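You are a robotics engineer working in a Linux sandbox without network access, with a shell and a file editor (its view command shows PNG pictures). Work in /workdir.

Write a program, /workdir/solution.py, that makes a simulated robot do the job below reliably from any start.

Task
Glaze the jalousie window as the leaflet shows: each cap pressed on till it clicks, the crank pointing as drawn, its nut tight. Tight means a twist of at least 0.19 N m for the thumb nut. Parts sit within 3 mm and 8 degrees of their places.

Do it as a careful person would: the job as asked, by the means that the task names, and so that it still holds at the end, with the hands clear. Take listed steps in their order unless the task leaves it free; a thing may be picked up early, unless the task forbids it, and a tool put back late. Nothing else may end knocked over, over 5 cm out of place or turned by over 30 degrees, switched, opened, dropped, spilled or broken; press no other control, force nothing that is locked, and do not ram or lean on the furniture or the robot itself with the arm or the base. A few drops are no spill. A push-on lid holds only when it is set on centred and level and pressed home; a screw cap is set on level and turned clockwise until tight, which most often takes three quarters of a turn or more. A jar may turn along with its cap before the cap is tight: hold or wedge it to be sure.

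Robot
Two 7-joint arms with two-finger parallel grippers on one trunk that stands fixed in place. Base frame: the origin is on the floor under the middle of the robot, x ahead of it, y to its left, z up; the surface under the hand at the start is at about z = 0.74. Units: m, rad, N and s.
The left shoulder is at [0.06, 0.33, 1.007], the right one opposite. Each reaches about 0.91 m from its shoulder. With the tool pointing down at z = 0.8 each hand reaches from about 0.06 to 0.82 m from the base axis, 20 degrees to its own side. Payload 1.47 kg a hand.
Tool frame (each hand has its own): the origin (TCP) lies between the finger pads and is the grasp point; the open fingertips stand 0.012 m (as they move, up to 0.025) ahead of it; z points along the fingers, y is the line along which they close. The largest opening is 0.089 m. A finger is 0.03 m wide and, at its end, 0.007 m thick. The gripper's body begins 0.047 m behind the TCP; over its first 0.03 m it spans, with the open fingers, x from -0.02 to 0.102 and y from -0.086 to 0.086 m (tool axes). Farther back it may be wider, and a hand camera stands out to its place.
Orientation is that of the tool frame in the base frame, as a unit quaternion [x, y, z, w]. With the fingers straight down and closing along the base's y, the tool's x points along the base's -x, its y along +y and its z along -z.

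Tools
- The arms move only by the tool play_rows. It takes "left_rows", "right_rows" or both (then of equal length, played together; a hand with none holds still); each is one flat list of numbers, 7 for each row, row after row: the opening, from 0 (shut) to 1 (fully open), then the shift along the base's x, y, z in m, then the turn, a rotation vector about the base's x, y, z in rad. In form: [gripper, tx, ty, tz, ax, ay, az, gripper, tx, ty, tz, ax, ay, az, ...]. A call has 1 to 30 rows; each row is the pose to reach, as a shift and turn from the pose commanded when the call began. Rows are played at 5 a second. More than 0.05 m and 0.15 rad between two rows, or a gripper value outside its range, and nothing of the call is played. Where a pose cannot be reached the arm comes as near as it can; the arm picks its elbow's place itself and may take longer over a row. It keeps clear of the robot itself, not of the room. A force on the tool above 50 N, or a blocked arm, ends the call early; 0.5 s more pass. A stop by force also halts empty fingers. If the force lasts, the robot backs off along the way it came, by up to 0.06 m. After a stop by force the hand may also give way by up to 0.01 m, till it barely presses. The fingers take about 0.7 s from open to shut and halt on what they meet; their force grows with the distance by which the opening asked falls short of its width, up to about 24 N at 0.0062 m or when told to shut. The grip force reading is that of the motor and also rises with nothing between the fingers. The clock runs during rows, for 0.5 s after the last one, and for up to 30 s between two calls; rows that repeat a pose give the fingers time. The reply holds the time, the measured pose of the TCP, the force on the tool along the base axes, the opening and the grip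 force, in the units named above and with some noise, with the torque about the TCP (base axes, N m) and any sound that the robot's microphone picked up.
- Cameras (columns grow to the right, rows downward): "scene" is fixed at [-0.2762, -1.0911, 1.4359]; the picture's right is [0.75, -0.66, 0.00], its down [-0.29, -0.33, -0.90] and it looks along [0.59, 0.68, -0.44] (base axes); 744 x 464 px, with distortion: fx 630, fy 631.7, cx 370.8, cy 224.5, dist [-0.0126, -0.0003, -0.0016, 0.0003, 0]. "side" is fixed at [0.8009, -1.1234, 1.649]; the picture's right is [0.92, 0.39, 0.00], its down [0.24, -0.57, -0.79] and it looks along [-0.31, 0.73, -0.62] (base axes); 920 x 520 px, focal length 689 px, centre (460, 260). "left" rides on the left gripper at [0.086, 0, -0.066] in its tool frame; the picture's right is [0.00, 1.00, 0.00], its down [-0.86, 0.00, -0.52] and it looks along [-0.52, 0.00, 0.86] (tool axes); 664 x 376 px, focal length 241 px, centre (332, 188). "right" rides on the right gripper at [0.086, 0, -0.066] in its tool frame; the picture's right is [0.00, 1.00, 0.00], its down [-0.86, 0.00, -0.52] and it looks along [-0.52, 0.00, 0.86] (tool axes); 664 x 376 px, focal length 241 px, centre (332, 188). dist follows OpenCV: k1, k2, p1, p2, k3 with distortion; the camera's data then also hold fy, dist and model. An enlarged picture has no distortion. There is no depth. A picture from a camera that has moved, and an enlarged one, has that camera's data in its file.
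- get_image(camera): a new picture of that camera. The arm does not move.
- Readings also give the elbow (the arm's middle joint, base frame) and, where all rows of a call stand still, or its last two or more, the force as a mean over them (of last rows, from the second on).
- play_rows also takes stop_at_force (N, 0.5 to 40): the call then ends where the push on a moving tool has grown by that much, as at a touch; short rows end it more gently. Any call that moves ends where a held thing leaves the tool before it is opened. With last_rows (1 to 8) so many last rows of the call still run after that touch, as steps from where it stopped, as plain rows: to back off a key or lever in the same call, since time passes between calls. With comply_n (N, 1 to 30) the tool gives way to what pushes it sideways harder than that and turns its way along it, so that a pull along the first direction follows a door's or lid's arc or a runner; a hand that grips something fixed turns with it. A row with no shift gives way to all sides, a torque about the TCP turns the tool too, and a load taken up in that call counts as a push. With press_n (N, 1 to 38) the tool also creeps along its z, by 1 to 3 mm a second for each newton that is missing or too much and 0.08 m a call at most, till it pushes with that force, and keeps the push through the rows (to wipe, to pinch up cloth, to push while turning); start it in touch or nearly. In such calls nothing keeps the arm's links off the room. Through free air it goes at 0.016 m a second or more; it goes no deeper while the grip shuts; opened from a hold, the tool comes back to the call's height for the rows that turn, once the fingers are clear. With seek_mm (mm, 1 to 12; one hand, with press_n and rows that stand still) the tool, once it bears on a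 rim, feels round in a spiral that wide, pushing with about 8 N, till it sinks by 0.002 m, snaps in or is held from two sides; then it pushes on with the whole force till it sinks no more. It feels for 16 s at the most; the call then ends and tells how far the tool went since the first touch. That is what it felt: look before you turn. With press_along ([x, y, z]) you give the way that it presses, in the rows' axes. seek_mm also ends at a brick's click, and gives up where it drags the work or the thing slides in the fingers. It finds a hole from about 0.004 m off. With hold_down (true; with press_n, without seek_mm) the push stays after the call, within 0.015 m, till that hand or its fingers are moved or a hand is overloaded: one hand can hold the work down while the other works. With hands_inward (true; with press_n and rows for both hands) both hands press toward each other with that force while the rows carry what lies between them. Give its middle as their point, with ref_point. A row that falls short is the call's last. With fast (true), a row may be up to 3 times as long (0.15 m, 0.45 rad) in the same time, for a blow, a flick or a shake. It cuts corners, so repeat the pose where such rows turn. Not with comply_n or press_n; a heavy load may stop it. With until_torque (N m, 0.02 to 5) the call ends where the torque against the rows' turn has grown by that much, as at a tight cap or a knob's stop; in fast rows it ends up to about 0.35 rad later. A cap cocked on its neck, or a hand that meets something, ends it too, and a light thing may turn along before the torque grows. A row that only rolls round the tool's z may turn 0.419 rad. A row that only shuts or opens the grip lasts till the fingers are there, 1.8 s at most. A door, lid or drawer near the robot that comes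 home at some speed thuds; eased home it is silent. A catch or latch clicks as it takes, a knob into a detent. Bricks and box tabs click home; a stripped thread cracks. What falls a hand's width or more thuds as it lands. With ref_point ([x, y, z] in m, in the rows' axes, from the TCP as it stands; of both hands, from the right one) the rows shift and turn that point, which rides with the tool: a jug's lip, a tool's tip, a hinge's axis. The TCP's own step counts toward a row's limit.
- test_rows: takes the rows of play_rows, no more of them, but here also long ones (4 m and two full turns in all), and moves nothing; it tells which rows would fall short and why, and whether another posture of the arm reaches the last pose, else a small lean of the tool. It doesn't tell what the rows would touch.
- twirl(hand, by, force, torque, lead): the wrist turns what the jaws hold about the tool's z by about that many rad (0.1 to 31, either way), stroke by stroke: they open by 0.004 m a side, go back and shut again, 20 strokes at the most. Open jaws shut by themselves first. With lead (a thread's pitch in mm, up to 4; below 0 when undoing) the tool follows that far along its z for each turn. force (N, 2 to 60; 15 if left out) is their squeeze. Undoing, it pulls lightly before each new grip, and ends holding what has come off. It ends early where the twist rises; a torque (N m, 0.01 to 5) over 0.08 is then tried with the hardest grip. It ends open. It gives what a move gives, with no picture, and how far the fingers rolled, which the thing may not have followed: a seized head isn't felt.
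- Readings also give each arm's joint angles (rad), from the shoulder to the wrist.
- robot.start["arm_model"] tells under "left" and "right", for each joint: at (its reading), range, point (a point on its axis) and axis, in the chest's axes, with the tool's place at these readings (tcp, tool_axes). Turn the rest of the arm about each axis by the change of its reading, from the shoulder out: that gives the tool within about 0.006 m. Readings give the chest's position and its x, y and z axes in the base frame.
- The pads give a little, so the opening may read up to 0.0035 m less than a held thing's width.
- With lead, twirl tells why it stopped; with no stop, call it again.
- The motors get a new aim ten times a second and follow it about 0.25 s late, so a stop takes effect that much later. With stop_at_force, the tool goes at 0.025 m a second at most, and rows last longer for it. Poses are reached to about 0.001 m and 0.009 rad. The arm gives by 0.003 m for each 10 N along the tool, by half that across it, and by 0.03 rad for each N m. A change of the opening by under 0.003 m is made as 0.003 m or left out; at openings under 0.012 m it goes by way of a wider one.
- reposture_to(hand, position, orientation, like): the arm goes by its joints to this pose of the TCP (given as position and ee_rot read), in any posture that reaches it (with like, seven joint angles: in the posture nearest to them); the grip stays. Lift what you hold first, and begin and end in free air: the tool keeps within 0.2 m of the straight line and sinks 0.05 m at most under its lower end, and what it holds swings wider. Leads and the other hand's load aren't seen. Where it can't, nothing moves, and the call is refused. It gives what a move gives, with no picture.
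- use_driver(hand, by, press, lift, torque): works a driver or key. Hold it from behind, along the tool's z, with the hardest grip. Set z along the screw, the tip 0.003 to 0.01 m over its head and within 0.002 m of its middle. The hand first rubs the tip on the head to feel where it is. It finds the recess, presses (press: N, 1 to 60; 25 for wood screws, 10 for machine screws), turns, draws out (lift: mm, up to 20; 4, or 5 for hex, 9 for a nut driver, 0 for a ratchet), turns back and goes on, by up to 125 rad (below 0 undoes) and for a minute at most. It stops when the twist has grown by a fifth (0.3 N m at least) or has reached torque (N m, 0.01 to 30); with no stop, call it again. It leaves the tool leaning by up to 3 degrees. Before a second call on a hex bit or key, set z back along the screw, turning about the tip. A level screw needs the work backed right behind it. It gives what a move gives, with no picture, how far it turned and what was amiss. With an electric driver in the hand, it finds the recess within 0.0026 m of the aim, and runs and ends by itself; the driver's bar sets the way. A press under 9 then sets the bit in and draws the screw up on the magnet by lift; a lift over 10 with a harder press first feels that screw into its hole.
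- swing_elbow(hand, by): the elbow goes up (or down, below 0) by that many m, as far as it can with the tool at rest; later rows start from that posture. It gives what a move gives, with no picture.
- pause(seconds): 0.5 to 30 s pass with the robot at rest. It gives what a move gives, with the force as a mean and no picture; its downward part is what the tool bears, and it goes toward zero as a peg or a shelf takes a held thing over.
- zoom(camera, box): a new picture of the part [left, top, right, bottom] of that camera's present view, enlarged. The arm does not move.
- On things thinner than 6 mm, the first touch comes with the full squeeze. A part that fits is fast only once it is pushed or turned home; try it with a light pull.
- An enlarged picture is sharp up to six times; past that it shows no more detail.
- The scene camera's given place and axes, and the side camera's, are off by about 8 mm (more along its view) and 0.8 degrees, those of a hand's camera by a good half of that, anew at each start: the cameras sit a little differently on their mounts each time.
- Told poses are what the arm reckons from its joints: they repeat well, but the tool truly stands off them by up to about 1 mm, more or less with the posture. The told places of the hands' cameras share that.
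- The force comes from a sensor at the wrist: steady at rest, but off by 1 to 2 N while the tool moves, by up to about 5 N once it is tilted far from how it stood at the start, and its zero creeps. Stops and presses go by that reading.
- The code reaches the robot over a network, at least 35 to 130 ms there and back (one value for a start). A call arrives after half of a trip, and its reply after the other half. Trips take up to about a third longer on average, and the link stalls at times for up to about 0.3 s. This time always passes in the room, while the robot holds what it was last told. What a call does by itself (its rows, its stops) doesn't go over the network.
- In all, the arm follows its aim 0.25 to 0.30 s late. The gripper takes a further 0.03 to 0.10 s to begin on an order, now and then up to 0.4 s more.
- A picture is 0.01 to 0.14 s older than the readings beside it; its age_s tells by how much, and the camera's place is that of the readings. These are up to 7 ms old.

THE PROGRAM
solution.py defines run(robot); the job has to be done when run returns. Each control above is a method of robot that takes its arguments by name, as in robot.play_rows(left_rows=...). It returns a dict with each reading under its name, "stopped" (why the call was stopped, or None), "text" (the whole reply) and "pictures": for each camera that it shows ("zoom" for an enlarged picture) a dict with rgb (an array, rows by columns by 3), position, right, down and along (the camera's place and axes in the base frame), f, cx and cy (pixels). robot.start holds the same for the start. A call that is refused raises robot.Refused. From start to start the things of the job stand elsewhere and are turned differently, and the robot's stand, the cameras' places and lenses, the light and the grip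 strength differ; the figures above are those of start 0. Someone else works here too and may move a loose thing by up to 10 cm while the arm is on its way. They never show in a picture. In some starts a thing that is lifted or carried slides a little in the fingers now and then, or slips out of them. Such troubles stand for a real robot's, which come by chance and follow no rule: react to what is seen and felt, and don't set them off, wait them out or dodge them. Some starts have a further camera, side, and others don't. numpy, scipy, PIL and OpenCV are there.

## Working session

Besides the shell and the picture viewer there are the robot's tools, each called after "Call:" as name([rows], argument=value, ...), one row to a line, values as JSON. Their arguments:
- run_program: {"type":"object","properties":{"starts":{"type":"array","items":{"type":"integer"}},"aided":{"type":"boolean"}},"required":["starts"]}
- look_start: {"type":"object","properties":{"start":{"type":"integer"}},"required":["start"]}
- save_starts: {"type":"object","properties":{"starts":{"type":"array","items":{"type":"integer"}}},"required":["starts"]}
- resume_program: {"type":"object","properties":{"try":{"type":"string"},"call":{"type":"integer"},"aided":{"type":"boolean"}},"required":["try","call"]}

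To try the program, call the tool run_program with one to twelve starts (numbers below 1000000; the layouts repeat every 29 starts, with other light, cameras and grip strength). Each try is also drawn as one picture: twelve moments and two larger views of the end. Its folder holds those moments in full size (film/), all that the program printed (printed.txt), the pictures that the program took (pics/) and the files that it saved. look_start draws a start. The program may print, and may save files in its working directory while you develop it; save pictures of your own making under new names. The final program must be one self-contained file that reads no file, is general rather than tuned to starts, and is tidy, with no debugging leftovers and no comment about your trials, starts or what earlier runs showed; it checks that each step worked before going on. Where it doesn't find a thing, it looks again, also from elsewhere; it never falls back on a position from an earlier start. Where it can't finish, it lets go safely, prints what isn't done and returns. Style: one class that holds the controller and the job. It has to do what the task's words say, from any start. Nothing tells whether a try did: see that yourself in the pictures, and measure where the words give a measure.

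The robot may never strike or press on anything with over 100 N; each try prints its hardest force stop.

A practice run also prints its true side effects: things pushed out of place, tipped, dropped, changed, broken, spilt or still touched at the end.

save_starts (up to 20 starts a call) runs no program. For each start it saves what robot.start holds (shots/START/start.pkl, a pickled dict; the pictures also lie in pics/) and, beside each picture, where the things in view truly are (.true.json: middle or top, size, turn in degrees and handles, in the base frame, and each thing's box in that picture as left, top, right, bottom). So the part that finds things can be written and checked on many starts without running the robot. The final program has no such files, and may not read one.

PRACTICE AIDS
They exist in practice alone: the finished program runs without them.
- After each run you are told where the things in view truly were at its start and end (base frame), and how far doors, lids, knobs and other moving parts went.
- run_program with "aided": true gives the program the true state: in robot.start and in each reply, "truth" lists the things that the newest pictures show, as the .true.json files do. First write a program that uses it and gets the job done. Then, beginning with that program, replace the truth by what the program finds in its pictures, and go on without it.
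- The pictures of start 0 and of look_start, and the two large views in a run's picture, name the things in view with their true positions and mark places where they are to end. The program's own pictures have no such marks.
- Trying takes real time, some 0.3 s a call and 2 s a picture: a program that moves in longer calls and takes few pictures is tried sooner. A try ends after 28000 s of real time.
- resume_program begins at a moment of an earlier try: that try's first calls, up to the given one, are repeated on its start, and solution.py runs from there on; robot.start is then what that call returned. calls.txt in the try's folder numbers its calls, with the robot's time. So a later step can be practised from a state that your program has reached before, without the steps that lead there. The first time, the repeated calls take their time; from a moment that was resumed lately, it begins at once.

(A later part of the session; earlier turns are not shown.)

View /workdir/v/a.png

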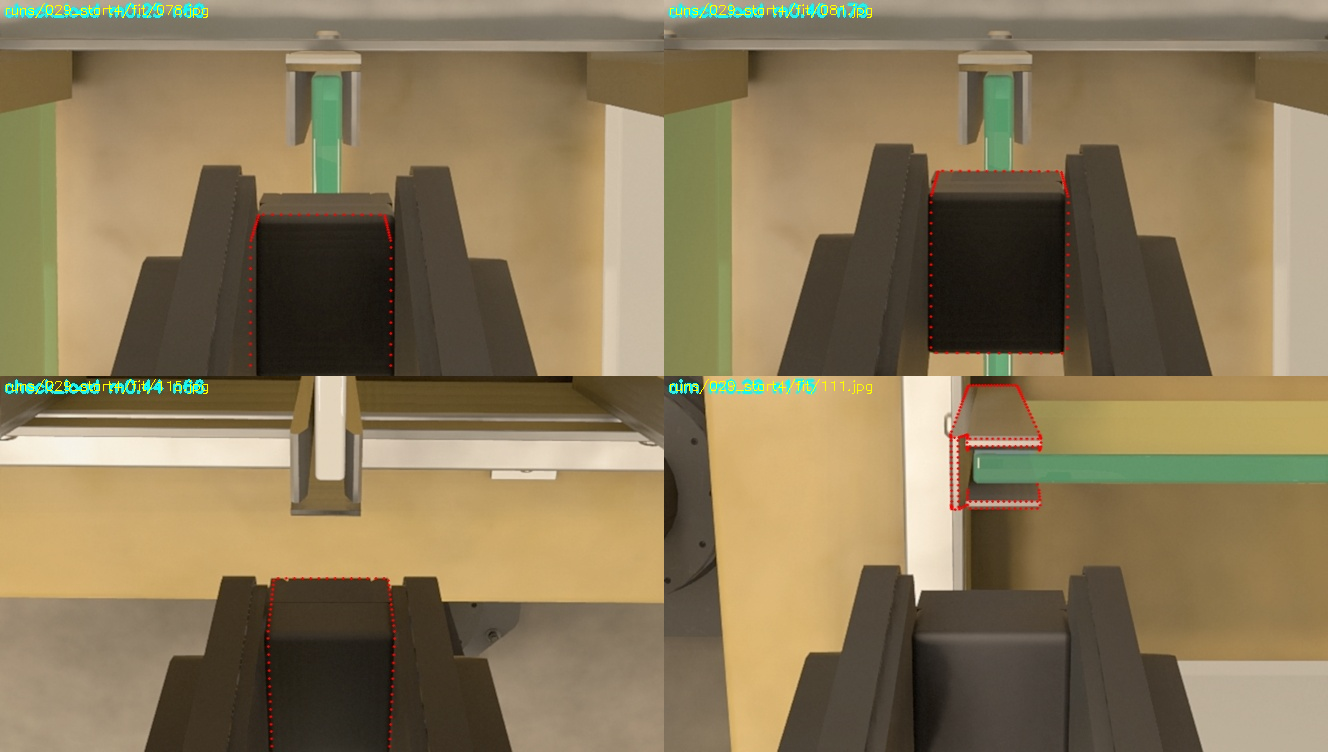

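```bash
cd /workdir; wc -l src/*.py hooks.py; cat src/a_geom.py src/b_parts.py
```

```text
  151 src/a_geom.py
  147 src/b_parts.py
  149 src/c_fit.py
  162 src/d_find.py
   89 src/d_plan.py
  290 src/e_ctrl.py
  531 src/f_job.py
   78 hooks.py
 1597 total
"""Glazes a jalousie window: slats, clip caps, crank and thumb nut, in the leaflet's order.

Everything is found by fitting solid models of the parts to the edges in the hand cameras' pictures.
The window frame also serves as the target on which both cameras are calibrated.
"""
from functools import lru_cache, partial
from itertools import product
from types import SimpleNamespace as Record

import cv2
import numpy as np
from scipy.spatial.transform import Rotation

DEG = np.pi / 180
UP = np.array([0.0, 0.0, 1.0])


# ---------------------------------------------------------------- poses (4 x 4 matrices)

def turn(x=0.0, y=0.0, z=0.0):
    return cv2.Rodrigues(np.array([x, y, z], float))[0]


def pose(position=(0, 0, 0), axes=np.eye(3)):
    result = np.eye(4)
    result[:3, :3], result[:3, 3] = axes, position
    return result


def shift(x=0.0, y=0.0, z=0.0):
    return pose((x, y, z))


def flat(x, y, z, yaw):
    return pose((x, y, z), turn(z=yaw))


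def twist(six):
    return pose(six[:3], turn(*six[3:]))


def inverse(frame):
    return pose(-frame[:3, :3].T @ frame[:3, 3], frame[:3, :3].T)


def apply(frame, points):
    return np.asarray(points) @ frame[:3, :3].T + frame[:3, 3]


def yaw_of(frame):
    return np.arctan2(frame[1, 0], frame[0, 0])


def lean_of(frame):
    return np.arccos(min(1.0, abs(frame[2, 2])))


def wrap(angle, period=2 * np.pi):
    return (angle + period / 2) % period - period / 2


def unit(vectors):
    return vectors / np.maximum(np.linalg.norm(vectors, axis=-1, keepdims=True), 1e-12)


def rotation_between(start, goal):
    return Rotation.from_matrix(goal[:3, :3] @ start[:3, :3].T).as_rotvec()


def distance(one, other):
    return np.linalg.norm(one[:3, 3] - other[:3, 3])


def raised(frame, by):
    return shift(z=by) @ frame


# ---------------------------------------------------------------- solid models

def loft(bottom, top):
    """The convex solid between two rings of corners."""
    bottom, top = np.array(bottom, float), np.array(top, float)
    middle = np.vstack([bottom, top]).mean(0)
    normals = np.vstack([np.cross(np.roll(bottom, -1, 0) - bottom, top - bottom),
                         np.cross(bottom[1] - bottom[0], bottom[2] - bottom[1]),
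                         np.cross(top[1] - top[0], top[2] - top[1])])
    anchors = np.vstack([bottom, bottom[0], top[0]])
    normals = unit(normals) * np.sign(((anchors - middle) * normals).sum(1))[:, None]
    return Record(bottom=bottom, top=top, normals=normals, offsets=(normals * anchors).sum(1))


def rectangle(xs, ys, z):
    return [(xs[0], ys[0], z), (xs[1], ys[0], z), (xs[1], ys[1], z), (xs[0], ys[1], z)]


def circle(x, y, z, radius, corners=16, phase=0.0):
    angles = phase + 2 * np.pi * np.arange(corners) / corners
    return np.c_[x + radius * np.cos(angles), y + radius * np.sin(angles), np.full(corners, z)]


def block(xs, ys, zs):
    return loft(rectangle(xs, ys, zs[0]), rectangle(xs, ys, zs[1]))


def rod(x, y, zs, radius, corners=16, phase=0.0):
    return loft(circle(x, y, zs[0], radius, corners, phase), circle(x, y, zs[1], radius, corners, phase))


def moved(frame, solids):
    return [loft(apply(frame, s.bottom), apply(frame, s.top)) for s in solids]


def depth_outside(solid, points):
    """How far each point lies outside the solid's faces (below zero inside it)."""
    return (points @ solid.normals.T - solid.offsets).max(-1)


def model(solids, spacing, lines=(), most=24):
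    """Samples along the edges of solids, and along further lines (ring, normal) drawn on them."""
    edges = []
    for index, s in enumerate(solids):
        n = len(s.bottom)
        for i in range(n):
            j = (i + 1) % n
            edges += [(s.bottom[i], s.bottom[j], s.normals[i], s.normals[n], index),
                      (s.top[i], s.top[j], s.normals[i], s.normals[n + 1], index),
                      (s.bottom[j], s.top[j], s.normals[i], s.normals[j], index)]
    for ring, normal in lines:
        edges += [(a, b, normal, normal, -1) for a, b in zip(ring, np.roll(ring, -1, 0))]
    rows = []
    for a, b, left, right, index in edges:
        length = np.linalg.norm(b - a)
        count = min(most, int(length / spacing + 0.7))
        rows += [[*(a + (b - a) * (k + 0.5) / count), *(b - a) / length, *left, *right, index] for k in range(count)]
    rows = np.array(rows)
    for index, s in enumerate(solids):
        rows = rows[(depth_outside(s, rows[:, :3]) > 1e-4) | np.isin(rows[:, 12], (index, -1))]
    left, right = rows[:, 6:9], rows[:, 9:12]
    return Record(solids=solids, points=rows[:, :3], tangents=rows[:, 3:6], left=left, right=right,
                  crease=((left * right).sum(1) < 0.6) | (rows[:, 12] < 0))


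def blocked(points, eye, solids):
    """Which of the points have a solid between them and the eye."""
    hit = np.zeros(len(points), bool)
    for s in solids:
        at_point = points @ s.normals.T - s.offsets + 1.5e-4
        rate = s.normals @ eye - s.offsets + 1.5e-4 - at_point
        crossing = -at_point / np.where(abs(rate) < 1e-12, 1e-12, rate)
        hit |= np.where(rate < 0, crossing, 0).max(1, initial=0) < np.where(rate >= 0, crossing, 1).min(1, initial=1)
    return hit


# ---------------------------------------------------------------- the hand

FINGERS_DOWN = np.diag([-1.0, 1.0, -1.0])
CAMERA_MOUNT = pose((0.0864, 0.0, -0.0662), Rotation.from_matrix(
    [[0, -0.8562, -0.5167], [1, 0, 0], [0, -0.5167, 0.8562]]).as_matrix())
CAMERA_SLANT = 31.1 * DEG
WIDEST = 0.0889
SIDE = {"left": 1, "right": -1}
OTHER = {"left": "right", "right": "left"}
ARM_STRETCH = 0.640
PLAIN_POSTURE = [0.0, -0.4, 0.0, 2.25, 0.0, 0.95, 0.0]


def tip_of(opening):
    """How far the fingertips stand ahead of the TCP."""
    return 0.0115 + np.sqrt(0.055 ** 2 - (opening / 2 - 0.009) ** 2) - 0.042


def finger_solids(opening, grow=0.0):
    """Boxes round the fingers and their links, in the tool frame."""
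    tip, face, solids = tip_of(opening), opening / 2, []
    swing = np.arcsin((face - 0.009) / 0.055)
    for s in (-1, 1):
        for half, inner, outer, back, front in ((0.016, 0.0, 0.007, 0.041, 0.0), (0.008, 0.007, 0.014, 0.041, 0.008),
                                                (0.018, 0.003, 0.019, 0.054, 0.038)):
            solids.append(block((-half - grow, half + grow), (s * (face + inner - grow), s * (face + outer + grow)),
                                (tip - back - grow, tip - front + grow)))
        solids.append(loft(rectangle((-0.018 - grow, 0.018 + grow), (s * 0.012, s * 0.06), -0.076),
                           rectangle((-0.018 - grow, 0.018 + grow), (s * (face + 0.003 - grow), s * (face + 0.02 + grow)),
                                     tip - 0.046)))
        knuckle = [(0.035, -0.1), (0.035 + 0.058 * np.sin(swing + 0.47), -0.09 + 0.058 * np.cos(swing + 0.47)),
                   (0.035 + 0.063 * np.sin(swing + 0.08), -0.09 + 0.063 * np.cos(swing + 0.08)), (face + 0.014, tip - 0.04)]
        solids.append(loft(*[[(x, s * (y + grow), z + grow) for y, z in knuckle] for x in (-0.009 - grow, 0.009 + grow)]))
    return solids


HAND_BODY = [loft(rectangle((-0.023, 0.023), (-0.053, 0.053), -0.046), rectangle((-0.039, 0.039), (-0.053, 0.053), -0.145)),
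             block((-0.058, -0.025), (-0.025, 0.025), (-0.125, -0.079)), block((0.068, 0.112), (-0.016, 0.016), (-0.105, -0.056)),
             block((0.03, 0.09), (-0.008, 0.008), (-0.13, -0.085)), block((-0.04, 0.04), (-0.054, 0.054), (-0.18, -0.145)),
             loft(rectangle((-0.04, 0.04), (-0.04, 0.04), -0.18), rectangle((-0.1, 0.1), (-0.1, 0.1), -0.23)),
             block((-0.1, 0.1), (-0.1, 0.1), (-0.29, -0.23))]


def finger_model(opening):
    """The pads, plates and ribs of both fingers, on which the camera's mount is calibrated."""
    tip, solids = tip_of(opening), []
    for s, (half, back, front, radius, inner, outer) in product((-1, 1), (
            (0.0147, 0.0387, 0.0008, 0.0029, 0.00014, 0.00205), (0.01616, 0.03976, 0.0002, 0.003, 0.00205, 0.00704),
            (0.00803, 0.05, 0.0073, 0.0072, 0.00704, 0.01406))):
        corners = rectangle((radius - half, half - radius), (tip - back + radius, tip - front - radius), 0)
        ring = np.vstack([circle(x, z, 0, radius, 8, np.pi + k * np.pi / 2)[:3] for k, (x, z, _) in enumerate(corners)])
        solids.append(loft(*[ring[:, (0, 2, 1)] + (0, s * (opening / 2 + y), 0) for y in (inner, outer)]))
    return model(solids, 0.0015)


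def link_solids(opening):
    """What hides the fingers' roots from the camera."""
    tip, wide = tip_of(opening), (-0.0185, 0.0185)
    return [block((-0.03, 0.03), (-0.1, 0.1), (-0.1, tip - 0.05)),
            *(loft(rectangle(wide, (s * 0.012, s * 0.028), -0.076),
                   rectangle(wide, (s * (opening / 2 + 0.003), s * (opening / 2 + 0.019)), tip - 0.048)) for s in (-1, 1))]


def upright(heading, pitch=0.0):
    """Tool axes with the camera's side toward heading and the fingers pitched toward that side."""
    return turn(z=heading - np.pi) @ turn(y=pitch) @ FINGERS_DOWN


def lean_and_spin(axes):
    """Splits tool axes into a lean from the vertical (rotation vector) and a spin about the vertical."""
    swing = np.cross(-UP, axes[:, 2])
    lean = unit(swing) * np.arctan2(np.linalg.norm(swing), -axes[2, 2])
    return lean, yaw_of(turn(*-lean) @ axes @ FINGERS_DOWN)


# ---------------------------------------------------------------- the parts

TABLE, TRAVEL_HEIGHT = 0.74, 0.185
WANTED = {"cap": 8, "crank": 1, "nut": 1}
FRAME_HALF = (0.132, 0.220)
SLOTS = 0.1653 - 0.0891 * np.arange(4)
CLIP_X, CLIP_TOP = 0.106, 0.1216
SPINDLE = np.array([-0.1051, -0.1801])
COLLAR_TOP, HEXAGON_TOP, SPINDLE_TOP = 0.0551, 0.063, 0.0808


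def clip_solids(side, y):
    """One U channel with its chamfered mouth."""
    lip, back, walls = CLIP_TOP - 0.004, (side * 0.111, side * 0.1141), (side * 0.098, side * 0.111)
    across = (y - 0.0065, y + 0.0065)
    solids = [block(back, across, (0.006, lip)),
              loft(rectangle(back, across, lip), rectangle((side * 0.1126, side * 0.1138), across, CLIP_TOP))]
    for s in (-1, 1):
        wall, rim = (y + s * 0.0035, y + s * 0.0065), (y + s * 0.005, y + s * 0.0063)
        solids += [block(walls, wall, (0.006, lip)), loft(rectangle(walls, wall, lip), rectangle(walls, rim, CLIP_TOP))]
    return solids


def bar_solids():
    solids = [block((-0.116, 0.116), (-0.220, -0.2003), (0, 0.0443)), block((-0.116, 0.116), (0.2055, 0.220), (0, 0.0443))]
    for s in (-1, 1):
        solids += [block((s * 0.116, s * 0.132), (-0.220, 0.220), (0, 0.0443)),
                   block((s * 0.1138, s * 0.1166), (-0.167, 0.180), (0.049, 0.058))]
    return solids


def spindle_solids():
    x, y = SPINDLE
    return [rod(x, y, (0.048, COLLAR_TOP), 0.012, 24), rod(x, y, (COLLAR_TOP, HEXAGON_TOP), 0.0052, 6),
            rod(x, y, (HEXAGON_TOP, SPINDLE_TOP - 0.0015), 0.003),
            loft(circle(x, y, SPINDLE_TOP - 0.0015, 0.003), circle(x, y, SPINDLE_TOP, 0.002))]


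def crank_model():
    arm = np.vstack([circle(0, 0, 0, 0.012, 24, 86 * DEG)[:13], circle(0.062, 0, 0, 0.008, 16, -86 * DEG)[:9]])
    knob = [rod(0.062, 0, (0.012, 0.0178), 0.0055), rod(0.062, 0, (0.018, 0.0325), 0.0074)]
    return model([loft(arm, arm + 0.012 * UP), *knob], 0.0018, [(circle(0, 0, 0.012, 0.0056, 6, np.pi / 6), UP)])


FRAME = model(bar_solids() + spindle_solids() + [s for side in (-1, 1) for y in SLOTS for s in clip_solids(side, y)],
              0.008, most=40)
FRAME_BULK = [*bar_solids(), *spindle_solids()[:3],
              block(SPINDLE[0] + np.array([-0.017, 0.017]), SPINDLE[1] + np.array([-0.017, 0.017]), (0, 0.048)),
              *(block((s * 0.098, s * 0.1141), (y - 0.0065, y + 0.0065), (0, CLIP_TOP)) for s in (-1, 1) for y in SLOTS),
              *(block((s * 0.132, s * 0.153), (y - 0.013, y + 0.013), (0, 0.006)) for s in (-1, 1) for y in (-0.087, 0.14))]
LEAFLET = [block((0.01 * k, 0.195), (-0.225, 0.225), (0, 0.019 * (k + 1))) for k in range(14)]
HOLDER = block((-0.095, 0.095), (-0.085, 0.085), (0, 0.04))
HOLDER_SLOTS = np.array([-0.06, -0.02, 0.02, 0.06])
SLAT_REST, SLAT_HEIGHT, CAP_HEIGHT = 0.008, 0.1, 0.0168

# Each part has its origin in the middle of its underside (the crank's under its hole) and x along its length.
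SHAPES = {"slat": model([block((-0.11, 0.11), (-0.003, 0.003), (0, SLAT_HEIGHT))], 0.001, most=30),
          "cap": model([loft(rectangle((-0.0115, 0.0115), (-0.01, 0.01), 0),
                             rectangle((-0.0111, 0.0111), (-0.00965, 0.00965), CAP_HEIGHT))], 0.0015),
          "crank": crank_model(),
          "nut": model([rod(0, 0, (0.005, 0.0132), 0.0124, 24)], 0.0018, [(circle(0, 0, 0.0138, 0.0034, 24), UP)])}
CLIPS = {side: model(clip_solids(side, 0), 0.001, most=16) for side in (-1, 1)}
STEM = model(spindle_solids(), 0.001)

# The leaflet: the slats' colours from the left, the far caps before the near ones, and where the crank points.
SLAT_COLOURS = ("green", "green", "frosted", "frosted")
CAP_SIDES = (1, -1)
CRANK_YAW = -30 * DEG
SLAT_SEAT, CAP_SEAT, CRANK_SEAT, NUT_SEAT = 0.014, 0.114, 0.0565, 0.0688
THREAD_PITCH, NUT_TIGHT, NUT_AIM = 0.001, 0.19, 0.26
```

```bash
cd /workdir; cat src/c_fit.py src/d_find.py src/d_plan.py
```

```text
# ---------------------------------------------------------------- pictures and edge fits

def make_view(picture, mount_error, opening=None):
    """A picture with its camera; mount_error is the calibrated correction of the camera's place."""
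    told = pose(picture["position"],
                Rotation.from_matrix(np.c_[picture["right"], picture["down"], picture["along"]]).as_matrix())
    rgb = np.asarray(picture["rgb"])
    tool = told @ inverse(CAMERA_MOUNT)
    return Record(rgb=rgb, smooth=cv2.GaussianBlur(np.sqrt(255.0 * rgb.astype(np.float32)), (0, 0), 0.8),
                  told=told, camera=told @ twist(mount_error), tool=tool, f=picture["f"],
                  centre=np.array([picture["cx"], picture["cy"]]) - 0.5, opening=opening,
                  screens=[] if opening is None else moved(tool, finger_solids(opening, 0.003)))


def project(view, points, camera=None):
    local = apply(inverse(view.camera if camera is None else camera), points)
    return local[..., :2] / np.maximum(local[..., 2:], 1e-3) * view.f + view.centre


def on_level(view, pixels, z):
    """Where the rays through these pixels meet the level z."""
    slopes = (np.asarray(pixels, float) - view.centre) / view.f
    rays = np.concatenate([slopes, np.ones_like(slopes[..., :1])], -1) @ view.camera[:3, :3].T
    return view.camera[:3, 3] + rays * (z - view.camera[2, 3]) / np.minimum(rays[..., 2:], -1e-3)


def in_picture(view, pixels, margin=4):
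    return ((pixels > margin) & (pixels < np.array(view.rgb.shape[1::-1]) - 1 - margin)).all(-1)


def visible(view, shape, place, screens=()):
    """The indices of the edge samples that show in the picture."""
    eye = apply(inverse(place), view.camera[:3, 3])
    sight = unit(eye - shape.points)
    left, right = (sight * shape.left).sum(1), (sight * shape.right).sum(1)
    seen = (left * right < 0) | (shape.crease & (np.minimum(left, right) > 0))
    index = np.flatnonzero(seen & in_picture(view, project(view, apply(place, shape.points))))
    index = index[~blocked(shape.points[index], eye, shape.solids)]
    return index[~blocked(apply(place, shape.points[index]), view.camera[:3, 3], [*view.screens, *screens])]


def edge_probe(view, shape, place, reach, screens=()):
    """Scans across each visible edge, reach metres to both sides, and keeps the contrast along the scan."""
    index = visible(view, shape, place, screens)
    if len(index) < 3:
        return None
    points = apply(place, shape.points[index])
    pixels = project(view, points)
    along = unit(project(view, points + 1e-4 * shape.tangents[index] @ place[:3, :3].T) - pixels)
    across = np.c_[-along[:, 1], along[:, 0]]
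    scale = view.f / apply(inverse(view.camera), points)[:, 2]
    half = int(2 * np.clip(reach * np.median(scale), 2.5, 60)) + 2
    steps = np.arange(-half, half + 1) / 2
    colours = 0
    for side in (-2, -1, 0, 1, 2):
        at = (pixels[:, None] + across[:, None] * steps[:, None] + side * along[:, None]).astype(np.float32)
        colours = colours + cv2.remap(view.smooth, at[..., 0], at[..., 1], cv2.INTER_LINEAR,
                                      borderMode=cv2.BORDER_REPLICATE) / 5
    contrast = np.linalg.norm(colours[:, 2:] - colours[:, :-2], axis=2)
    before, here, after = contrast[:, :-2], contrast[:, 1:-1], contrast[:, 2:]
    floor = max(1.5, 2.5 * np.percentile(contrast, 25))
    strength = np.where((here >= before) & (here > after), np.clip(here - floor, 0, None), 0)
    offsets = steps[2:-2] + 0.25 * np.clip((after - before) / np.maximum(2 * here - before - after, 1e-6), -1, 1)
    best = np.argsort(-strength, axis=1)[:, :6]
    strength = np.take_along_axis(strength, best, 1)
    return Record(view=view, index=index, points=shape.points[index], pixels=pixels, across=across, scale=scale,
                  offsets=np.take_along_axis(offsets, best, 1), strength=strength / (strength + 4))


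def edge_shift(probe, place, camera=None):
    """How many pixels each sample lies across its edge from where it was probed."""
    return ((project(probe.view, apply(place, probe.points), camera) - probe.pixels) * probe.across).sum(1)


def solve(shifts_at, probes, values, sigmas, reach, tries=None):
    """Robust Gauss-Newton fit of values, which sigmas tie to zero, to the probed edges; starts at the best of tries."""
    offsets, strength, scale = (np.concatenate([getattr(p, name) for p in probes]) for name in ("offsets", "strength", "scale"))
    values, sigmas = np.array(values, float), np.maximum(sigmas, 1e-6)
    base = np.concatenate(shifts_at(values))
    slopes = np.array([np.concatenate(shifts_at(values + 1e-5 * e)) - base for e in np.eye(len(values))]).T / 1e-5

    def match(step, tolerance):
        spread = np.maximum(tolerance * scale, 0.6)
        miss = (base + slopes @ step)[:, None] - offsets
        merit = strength / (1 + (miss / spread[:, None]) ** 2) ** 2
        return miss[np.arange(len(miss)), merit.argmax(1)], spread, merit.max(1)

    step = np.zeros(len(values))
    if tries is not None:
        reach /= 2
        step = max(tries, key=lambda t: match(t, reach / 3)[2].sum())
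    for tolerance in np.repeat([reach / 3, reach / 5], 4):
        miss, spread, merit = match(step, tolerance)
        weight = 0.2 * merit / spread ** 2
        normal = slopes.T @ (slopes * weight[:, None]) + np.diag(sigmas ** -2)
        step = step - np.linalg.solve(normal, slopes.T @ (weight * miss) + (values + step) / sigmas ** 2)
    return values + step, merit.mean()


def grid(sigmas, count):
    """Tries that span the given ranges in count steps each."""
    return np.array(list(product(*[np.linspace(-s, s, count) if s else [0.0] for s in sigmas])))


def fit(views, shape, place, sigmas, reaches, screens=(), tries=None, pivot=None):
    """Shifts and turns place about pivot till the shape's edges lie on those in the pictures.

    Returns the place, its merit (0 to 1) and the number of edge samples in sight.
    """
    pivot = place if pivot is None else pivot
    rest, values = inverse(pivot) @ place, np.zeros(6)
    for reach in reaches:
        probes = [p for p in (edge_probe(v, shape, pivot @ twist(values) @ rest, reach, screens) for v in views) if p]
        if not probes:
            return Record(place=place, merit=0.0, seen=0)
        values, merit = solve(lambda x: [edge_shift(p, pivot @ twist(x) @ rest) for p in probes],
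                              probes, values, sigmas, reach, tries)
        tries = None
    return Record(place=pivot @ twist(values) @ rest, merit=merit, seen=sum(len(p.points) for p in probes))


def calibrate(finger_views, frame_views=(), frame=np.eye(4), mount_error=None):
    """The error of a camera's mount and the frame's place, from pictures of its own fingers and of the frame."""
    views, values = [*finger_views, *frame_views], np.zeros(12 + 6 * len(frame_views))
    sigmas = [0.005, 0.005, 0.008, 0.01, 0.01, 0.01, 0.005, 0.005, 0.002, 0, 0, 0.02,
              *[0.0005, 0.0005, 0.0005, 0.001, 0.001, 0.001] * len(frame_views)]
    reaches, tries = (0.008, 0.003, 0.002, 0.001), grid([0.007, 0.007, 0.016] + [0] * 9, 13)
    if mount_error is not None:
        values[:6], reaches, tries = mount_error, (0.003, 0.002, 0.0012, 0.001), None

    def arranged(x):
        """For each picture, the place of what it shows and that of the camera."""
        return ([(v.tool, v.told @ twist(x[:6])) for v in finger_views]
                + [(frame @ twist(x[6:12]), v.told @ twist(x[:6]) @ twist(slack))
                   for v, slack in zip(frame_views, x[12:].reshape(-1, 6))])

    for view in finger_views:
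        view.screens = moved(view.tool, link_solids(view.opening))
    shapes = [(finger_model(v.opening), 1) for v in finger_views] + [(FRAME, 2.5)] * len(frame_views)
    for reach in reaches:
        probes = []
        for view, (shape, factor), (place, view.camera) in zip(views, shapes, arranged(values)):
            probes.append(edge_probe(view, shape, place, factor * reach))
        values, merit = solve(lambda x: [edge_shift(p, *a) for p, a in zip(probes, arranged(x)) if p],
                              [p for p in probes if p], values, sigmas, reach, tries)
        tries = None
    return Record(mount_error=values[:6], frame=frame @ twist(values[6:12]), merit=merit)


# ---------------------------------------------------------------- finding things

CELL = 0.002
CHART = np.mgrid[0.1:1.15:CELL, -0.9:0.9:CELL].transpose(1, 2, 0)


def chart(view, image, z):
    """The image as seen from straight above, for things at the level z; zero outside the picture."""
    pixels = project(view, np.dstack([CHART, np.full(CHART.shape[:2], z)])).astype(np.float32)
    return cv2.remap(image.astype(np.float32), pixels[..., 0], pixels[..., 1], cv2.INTER_LINEAR)


def outline(view, solids, grow=0):
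    """The pixels that the solids cover."""
    mask = np.zeros(view.rgb.shape[:2], np.uint8)
    for s in solids:
        corners = np.clip(project(view, np.vstack([s.bottom, s.top])), -2e4, 2e4)
        cv2.fillConvexPoly(mask, cv2.convexHull(np.round(corners).astype(np.int32)), 1)
    return cv2.dilate(mask, np.ones((2 * grow + 1, 2 * grow + 1), np.uint8)) > 0


def greyness(view):
    """0 on the table, in light or shade, and 1 on grey, black and white things."""
    blue = cv2.GaussianBlur(np.log((view.rgb[..., 2] + 3.0) / (view.rgb[..., 0] + 3.0)), (0, 0), 0.7)
    bare = (blue < -0.5) & (view.rgb[..., 0] > 90)
    table = np.median(blue[bare]) if bare.any() else -1.0
    return np.clip((1 - blue / table - 0.15) / 0.4, 0, 1)


def contrast_template(inside, around):
    return inside / inside.sum() - around / around.sum()


def search(plan, template, radius, yaws, z, allowed=True):
    """The flat pose and the score of the template's best match on a chart."""
    x, y = np.mgrid[-int(radius / CELL):int(radius / CELL) + 1, -int(radius / CELL):int(radius / CELL) + 1] * CELL
    best = Record(merit=-np.inf)
    for yaw in yaws:
        kernel = template(x * np.cos(yaw) + y * np.sin(yaw), y * np.cos(yaw) - x * np.sin(yaw))
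        scores = cv2.filter2D(plan, -1, kernel.astype(np.float32), borderType=cv2.BORDER_CONSTANT) * allowed
        if scores.max() > best.merit:
            best = Record(place=flat(*CHART[np.unravel_index(scores.argmax(), scores.shape)], z, yaw), merit=scores.max())
    return best


def zone(origin, xs, ys):
    """The chart's cells within these ranges of origin's axes."""
    x, y = ((CHART - origin[:2, 3]) @ origin[:2, :2]).transpose(2, 0, 1)
    return (x > xs[0]) & (x < xs[1]) & (y > ys[0]) & (y < ys[1])


def find_frame(views, table):
    """The frame's place, roughly: a grey ring on the table."""
    def ring(x, y):
        off = np.maximum(abs(x) - 0.124, abs(y) - 0.211)
        return contrast_template(abs(off) < 0.008, abs(abs(off) - 0.022) < 0.008)

    plan = sum(chart(v, greyness(v) * (v.rgb.max(2) > 50), table + 0.0443) for v in views) / len(views)
    return search(plan, ring, 0.3, np.arange(-20, 21, 2) * DEG, table)


def find_leaflet(view, frame):
    """The middle of the leaflet's foot: the near edge of a white board behind the frame."""
    def foot(x, y):
        board = (x > 0) & (x < 0.016)
        return (contrast_template(board & (abs(y) < 0.21), (x < 0) & (x > -0.016) & (abs(y) < 0.21))
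                + contrast_template(board & (abs(abs(y) - 0.19) < 0.02), board & (abs(abs(y) - 0.23) < 0.02))) / 2

    white = greyness(view) * (view.rgb.max(2) > 90) * ~outline(view, moved(frame, FRAME_BULK), 2)
    return search(chart(view, white, frame[2, 3]), foot, 0.26, yaw_of(frame) + np.arange(-20, 21, 1.5) * DEG, frame[2, 3],
                  zone(frame, (0.15, 0.45), (-0.25, 0.25)))


def find_holder(view, frame, offsets):
    """The holder's place, from the slats that stand at these offsets in it."""
    def tops(x, y):
        off = np.min([abs(y - offset) for offset in offsets], 0)
        edges = (off < 0.0045) & (abs(x) < 0.11)
        return contrast_template(edges, (abs(x) < 0.14) & (off < 0.012) & ~edges)

    bulk = moved(frame, FRAME_BULK)
    slope = np.linalg.norm(np.concatenate([cv2.Sobel(view.smooth, -1, *axis) for axis in ((1, 0), (0, 1))], 2), axis=2) / 8
    slope = slope / (slope + 8) * ~outline(view, [*bulk, *view.screens], 2)
    rough = search(chart(view, slope, frame[2, 3] + SLAT_REST + SLAT_HEIGHT), tops, 0.17, np.arange(-70, 70, 2.5) * DEG,
                   frame[2, 3], zone(frame, (-0.2, 0.3), (0.2, 0.65))).place
    row = model([s for y in offsets for s in moved(shift(0, y, SLAT_REST), SHAPES["slat"].solids)], 0.0015, most=20)
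    fits = [fit([view], row, rough @ shift(x, y), [0.01, 0.005, 0.0005, 0, 0, 0.03], (0.008, 0.004, 0.002),
                [*bulk, *moved(rough @ shift(x, y), [HOLDER])], grid([0.006, 0.004, 0, 0, 0, 0.025], 5))
            for x, y in product((-0.012, 0, 0.012), (-0.04, 0, 0.04))]
    for found in fits:
        found.colours = [slat_colour(view, found.place @ shift(0, y, SLAT_REST)) for y in offsets]
    return max(fits, key=lambda found: found.merit - found.colours.count(None))


def slat_colour(view, place):
    """Green or frosted, by the slat's top face; None if the table shows there."""
    pixels = project(view, apply(place, [(x, 0, SLAT_HEIGHT) for x in np.linspace(-0.09, 0.09, 19)]))
    u, v = np.round(pixels[in_picture(view, pixels)]).astype(int).T
    if len(u) < 5:
        return None
    red, green, _ = np.median(view.rgb[v, u], 0)
    return "green" if green > 1.1 * red else "frosted" if np.median(greyness(view)[v, u]) > 0.5 else None


def table_top(view, table):
    """The chart's cells that lie on the table as far as this picture shows it."""
    bare = chart(view, (greyness(view) == 0) & (view.rgb[..., 0] > 110), table) > 0.5
    count, labels, stats, _ = cv2.connectedComponentsWithStats(cv2.erode(bare.astype(np.uint8), np.ones((9, 9))))
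    top = np.zeros(bare.shape, np.uint8)
    wide = np.isin(labels, 1 + np.flatnonzero(stats[1:, cv2.CC_STAT_AREA] > 2500))
    if wide.any():
        cv2.fillConvexPoly(top, cv2.convexHull(cv2.findNonZero(wide.astype(np.uint8))), 1)
    return top > 0


def spot_parts(view, table, hidden):
    """Rough places of small parts on the table, outside the hidden pixels: a list of (kind, places to try)."""
    def disc(plan, radius):
        n = int(radius / CELL)
        kernel = (np.hypot(*np.mgrid[-n:n + 1, -n:n + 1]) <= radius / CELL).astype(np.float32)
        return cv2.filter2D(plan, -1, kernel / kernel.sum())

    clear = chart(view, ~hidden, table + 0.013) * table_top(view, table)
    grey = chart(view, greyness(view), table + 0.013) * clear
    light = chart(view, np.log(view.rgb[..., 0] + 10.0), table + 0.013)
    spots = []
    count, labels = cv2.connectedComponents((disc(grey, 0.0045) > 0.6).astype(np.uint8))
    for label in range(1, count):
        cells = CHART[labels == label]
        middle = cells.mean(0)
        axis = np.linalg.eigh((cells - middle).T @ (cells - middle))[1][:, 1]
        if 0.05 < np.ptp(cells @ axis) < 0.14:
            spots.append(("crank", [flat(*middle + way * (((cells - middle) @ way).min() + 0.011), table,
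                                         np.arctan2(way[1], way[0])) for way in (axis, -axis)]))
    ring = (abs(np.hypot(*np.mgrid[-4:5, -4:5]) - 3.6) < 0.6).astype(np.uint8)
    holes = (cv2.erode(light, ring) - disc(light, 0.002)) * (disc(clear, 0.005) > 0.95) * (disc(grey, 0.012) < 0.3)
    for kind, scores, least, most in (("nut", holes, 0.15, 2), ("cap", disc(grey, 0.0125), 0.45, 14)):
        for _ in range(most):
            cell = np.unravel_index(scores.argmax(), scores.shape)
            if scores[cell] < least:
                break
            spots.append((kind, [flat(*CHART[cell], table, k * 30 * DEG) for k in range(6 if kind == "cap" else 1)]))
            scores = scores * (np.linalg.norm(CHART - CHART[cell], axis=2) > 0.02)
    return spots


def fit_lying(view, kind, place, screens, reach=0.008):
    """Fits a part that lies on the table, from a rough place."""
    spin = {"cap": 0.3, "crank": 0.15, "nut": 0.0}[kind]
    return fit([view], SHAPES[kind], place, [0.01, 0.01, 0.0004, 0, 0, spin], (reach, 0.003, 0.002, 0.0012), screens,
               grid([0.8 * reach, 0.8 * reach, 0, 0, 0, 0.6 * spin], 7))


def is_part(view, kind, found, screens):
    """Whether a fit is good, mostly in sight, and has the part's colour."""
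    pixels = outline(view, moved(found.place, SHAPES[kind].solids)) & ~outline(view, [*screens, *view.screens])
    if found.seen < 0.6 * len(visible(Record(**{**vars(view), "screens": []}), SHAPES[kind], found.place)) or not pixels.any():
        return False
    found.grey = greyness(view)[pixels].mean()
    return found.merit > 0.27 and (found.grey < 0.2 if kind == "nut" else found.grey > 0.3)


# ---------------------------------------------------------------- room for the hand, and grasps

MARGINS = (0.0012, 0.0025, 0.005, 0.012)


@lru_cache(maxsize=None)
def hand_points(millimetres):
    """Points all over the hand at this opening, in the tool frame."""
    points = []
    for s in [*finger_solids(millimetres / 1000), *HAND_BODY]:
        front = max(s.top[:, 2].max(), s.bottom[:, 2].max())
        spacing = 0.004 if front > 0 else 0.006 if front > -0.04 else 0.011 if front > -0.17 else 0.02
        corners = np.array([s.bottom, s.top])[:, (0, 1, 3, 2)].reshape(2, 2, 2, 3)
        steps = [np.linspace(0, 1, 2 + int(np.linalg.norm(np.diff(corners, axis=a), axis=3).max() / spacing)) for a in range(3)]
        solid = np.einsum("ai,bj,ck,ijkd->abcd", *[np.c_[1 - t, t] for t in steps], corners)
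        skin = np.ones(solid.shape[:3], bool)
        skin[1:-1, 1:-1, 1:-1] = False
        points.append(solid[skin])
    return np.vstack(points)


def relief_cells(points):
    return np.clip(np.round((points[:, :2] + (0.1, 1.0)) * 1000), 0, (1399, 1999)).astype(np.int32)


def make_relief(solids, table):
    """Height maps (millimetres) of the solids on the table, grown by each of the margins."""
    maps = np.full((len(MARGINS), 1400, 2000), int(1000 * table), np.int16)
    for corners in sorted((np.vstack([s.bottom, s.top]) for s in solids), key=lambda c: c[:, 2].max()):
        hull = cv2.convexHull(relief_cells(corners)[:, ::-1].copy())
        for heights, margin in zip(maps, MARGINS):
            top = int(1000 * (corners[:, 2].max() + margin))
            cv2.fillConvexPoly(heights, hull, top)
            cv2.polylines(heights, [hull], True, top, int(2000 * margin))
    return maps


def room(relief, points):
    """How many of the margins the points keep from all that is under them: 0 where they would touch."""
    rows, columns = relief_cells(points).T
    return int((relief[:, rows, columns] <= 1000 * points[:, 2]).all(1).sum())


def hand_room(relief, tool, opening):
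    return room(relief, apply(tool, hand_points(round(1000 * opening))))


def grasp(spot, heading, skew, pitch, slide, floor, width, across, cost):
    """Fingers round the spot that far along a part, their lowest corner at floor; skew turns the part as they shut."""
    axes = upright(0, pitch)
    tips = np.array([slide + 0.013 * pitch, 0, floor + 0.015 * abs(np.sin(pitch))])
    local = pose(tips - tip_of(width) * axes[:, 2], axes)
    return Record(tool=flat(spot, 0, 0, heading + skew) @ local, held=inverse(flat(spot, 0, 0, heading) @ local),
                  pitch=pitch, slide=slide, width=width, across=across, cost=cost)


@lru_cache(maxsize=None)
def grasps(kind):
    """All ways to take a small part, best first."""
    found = []
    for pitch, slide in product(np.array([-20, -10, 0, 10, 20, 30, 40, 50]) * DEG, (0, -0.004, 0.004, -0.008, 0.008)):
        cost = abs(pitch - (0 if kind == "nut" else 20 * DEG)) * 3 + (slide / 0.006) ** 2 + 2 * (pitch > 45 * DEG)
        if kind == "cap":
            for face, skew in product(range(4), np.array([0, -12, 12, -22, 22]) * DEG):
                width, other = (0.02, 0.023) if face % 2 == 0 else (0.023, 0.02)
                found.append(grasp(0, face * 90 * DEG, skew, pitch, slide, 0.0035, width,
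                                   width * np.cos(skew) + other * abs(np.sin(skew)), cost + 0.6 * (face % 2) + 5 * abs(skew)))
        elif kind == "nut":
            found += [grasp(0, h * 15 * DEG, 0, pitch, slide, 0.0035, 0.025, 0.025, cost) for h in range(24)]
        else:
            if slide == 0:
                for x, heading, skew in product((0, 0.012, 0.024, 0.036), (0, np.pi), np.array([0, -10, 10]) * DEG):
                    width = 0.024 - 0.13 * max(0, x - 0.012)
                    found.append(grasp(x, heading, skew, pitch, 0, 0.0025, width, width + 0.04 * abs(skew),
                                       cost + 60 * x + 5 * abs(skew)))
            found += [grasp(0.062, h * 30 * DEG, 0, pitch, slide, 0.015, 0.015, 0.015, cost + 4) for h in range(12)]
    return sorted(found, key=lambda g: g.cost)


@lru_cache(maxsize=None)
def fingertip_holds(kind):
    """The ways to set the shut fingertips just over a part's top, best first."""
    spot, top = {"cap": (0, CAP_HEIGHT), "crank": (0.024, 0.012), "nut": (0, 0.0138)}[kind]
    leans = [(0, slide) for slide in (0, 0.005, -0.005, 0.01, -0.01)]
    leans += [(pitch, 0.013 * (np.cos(pitch) - pitch) + off) for pitch in (20 * DEG, 40 * DEG) for off in (0, -0.005)]
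    return [grasp(spot, heading * DEG, 0, pitch, slide, top + 0.002, 0, 0, 0)
            for (pitch, slide), heading in product(leans, range(0, 360, 15))]
```

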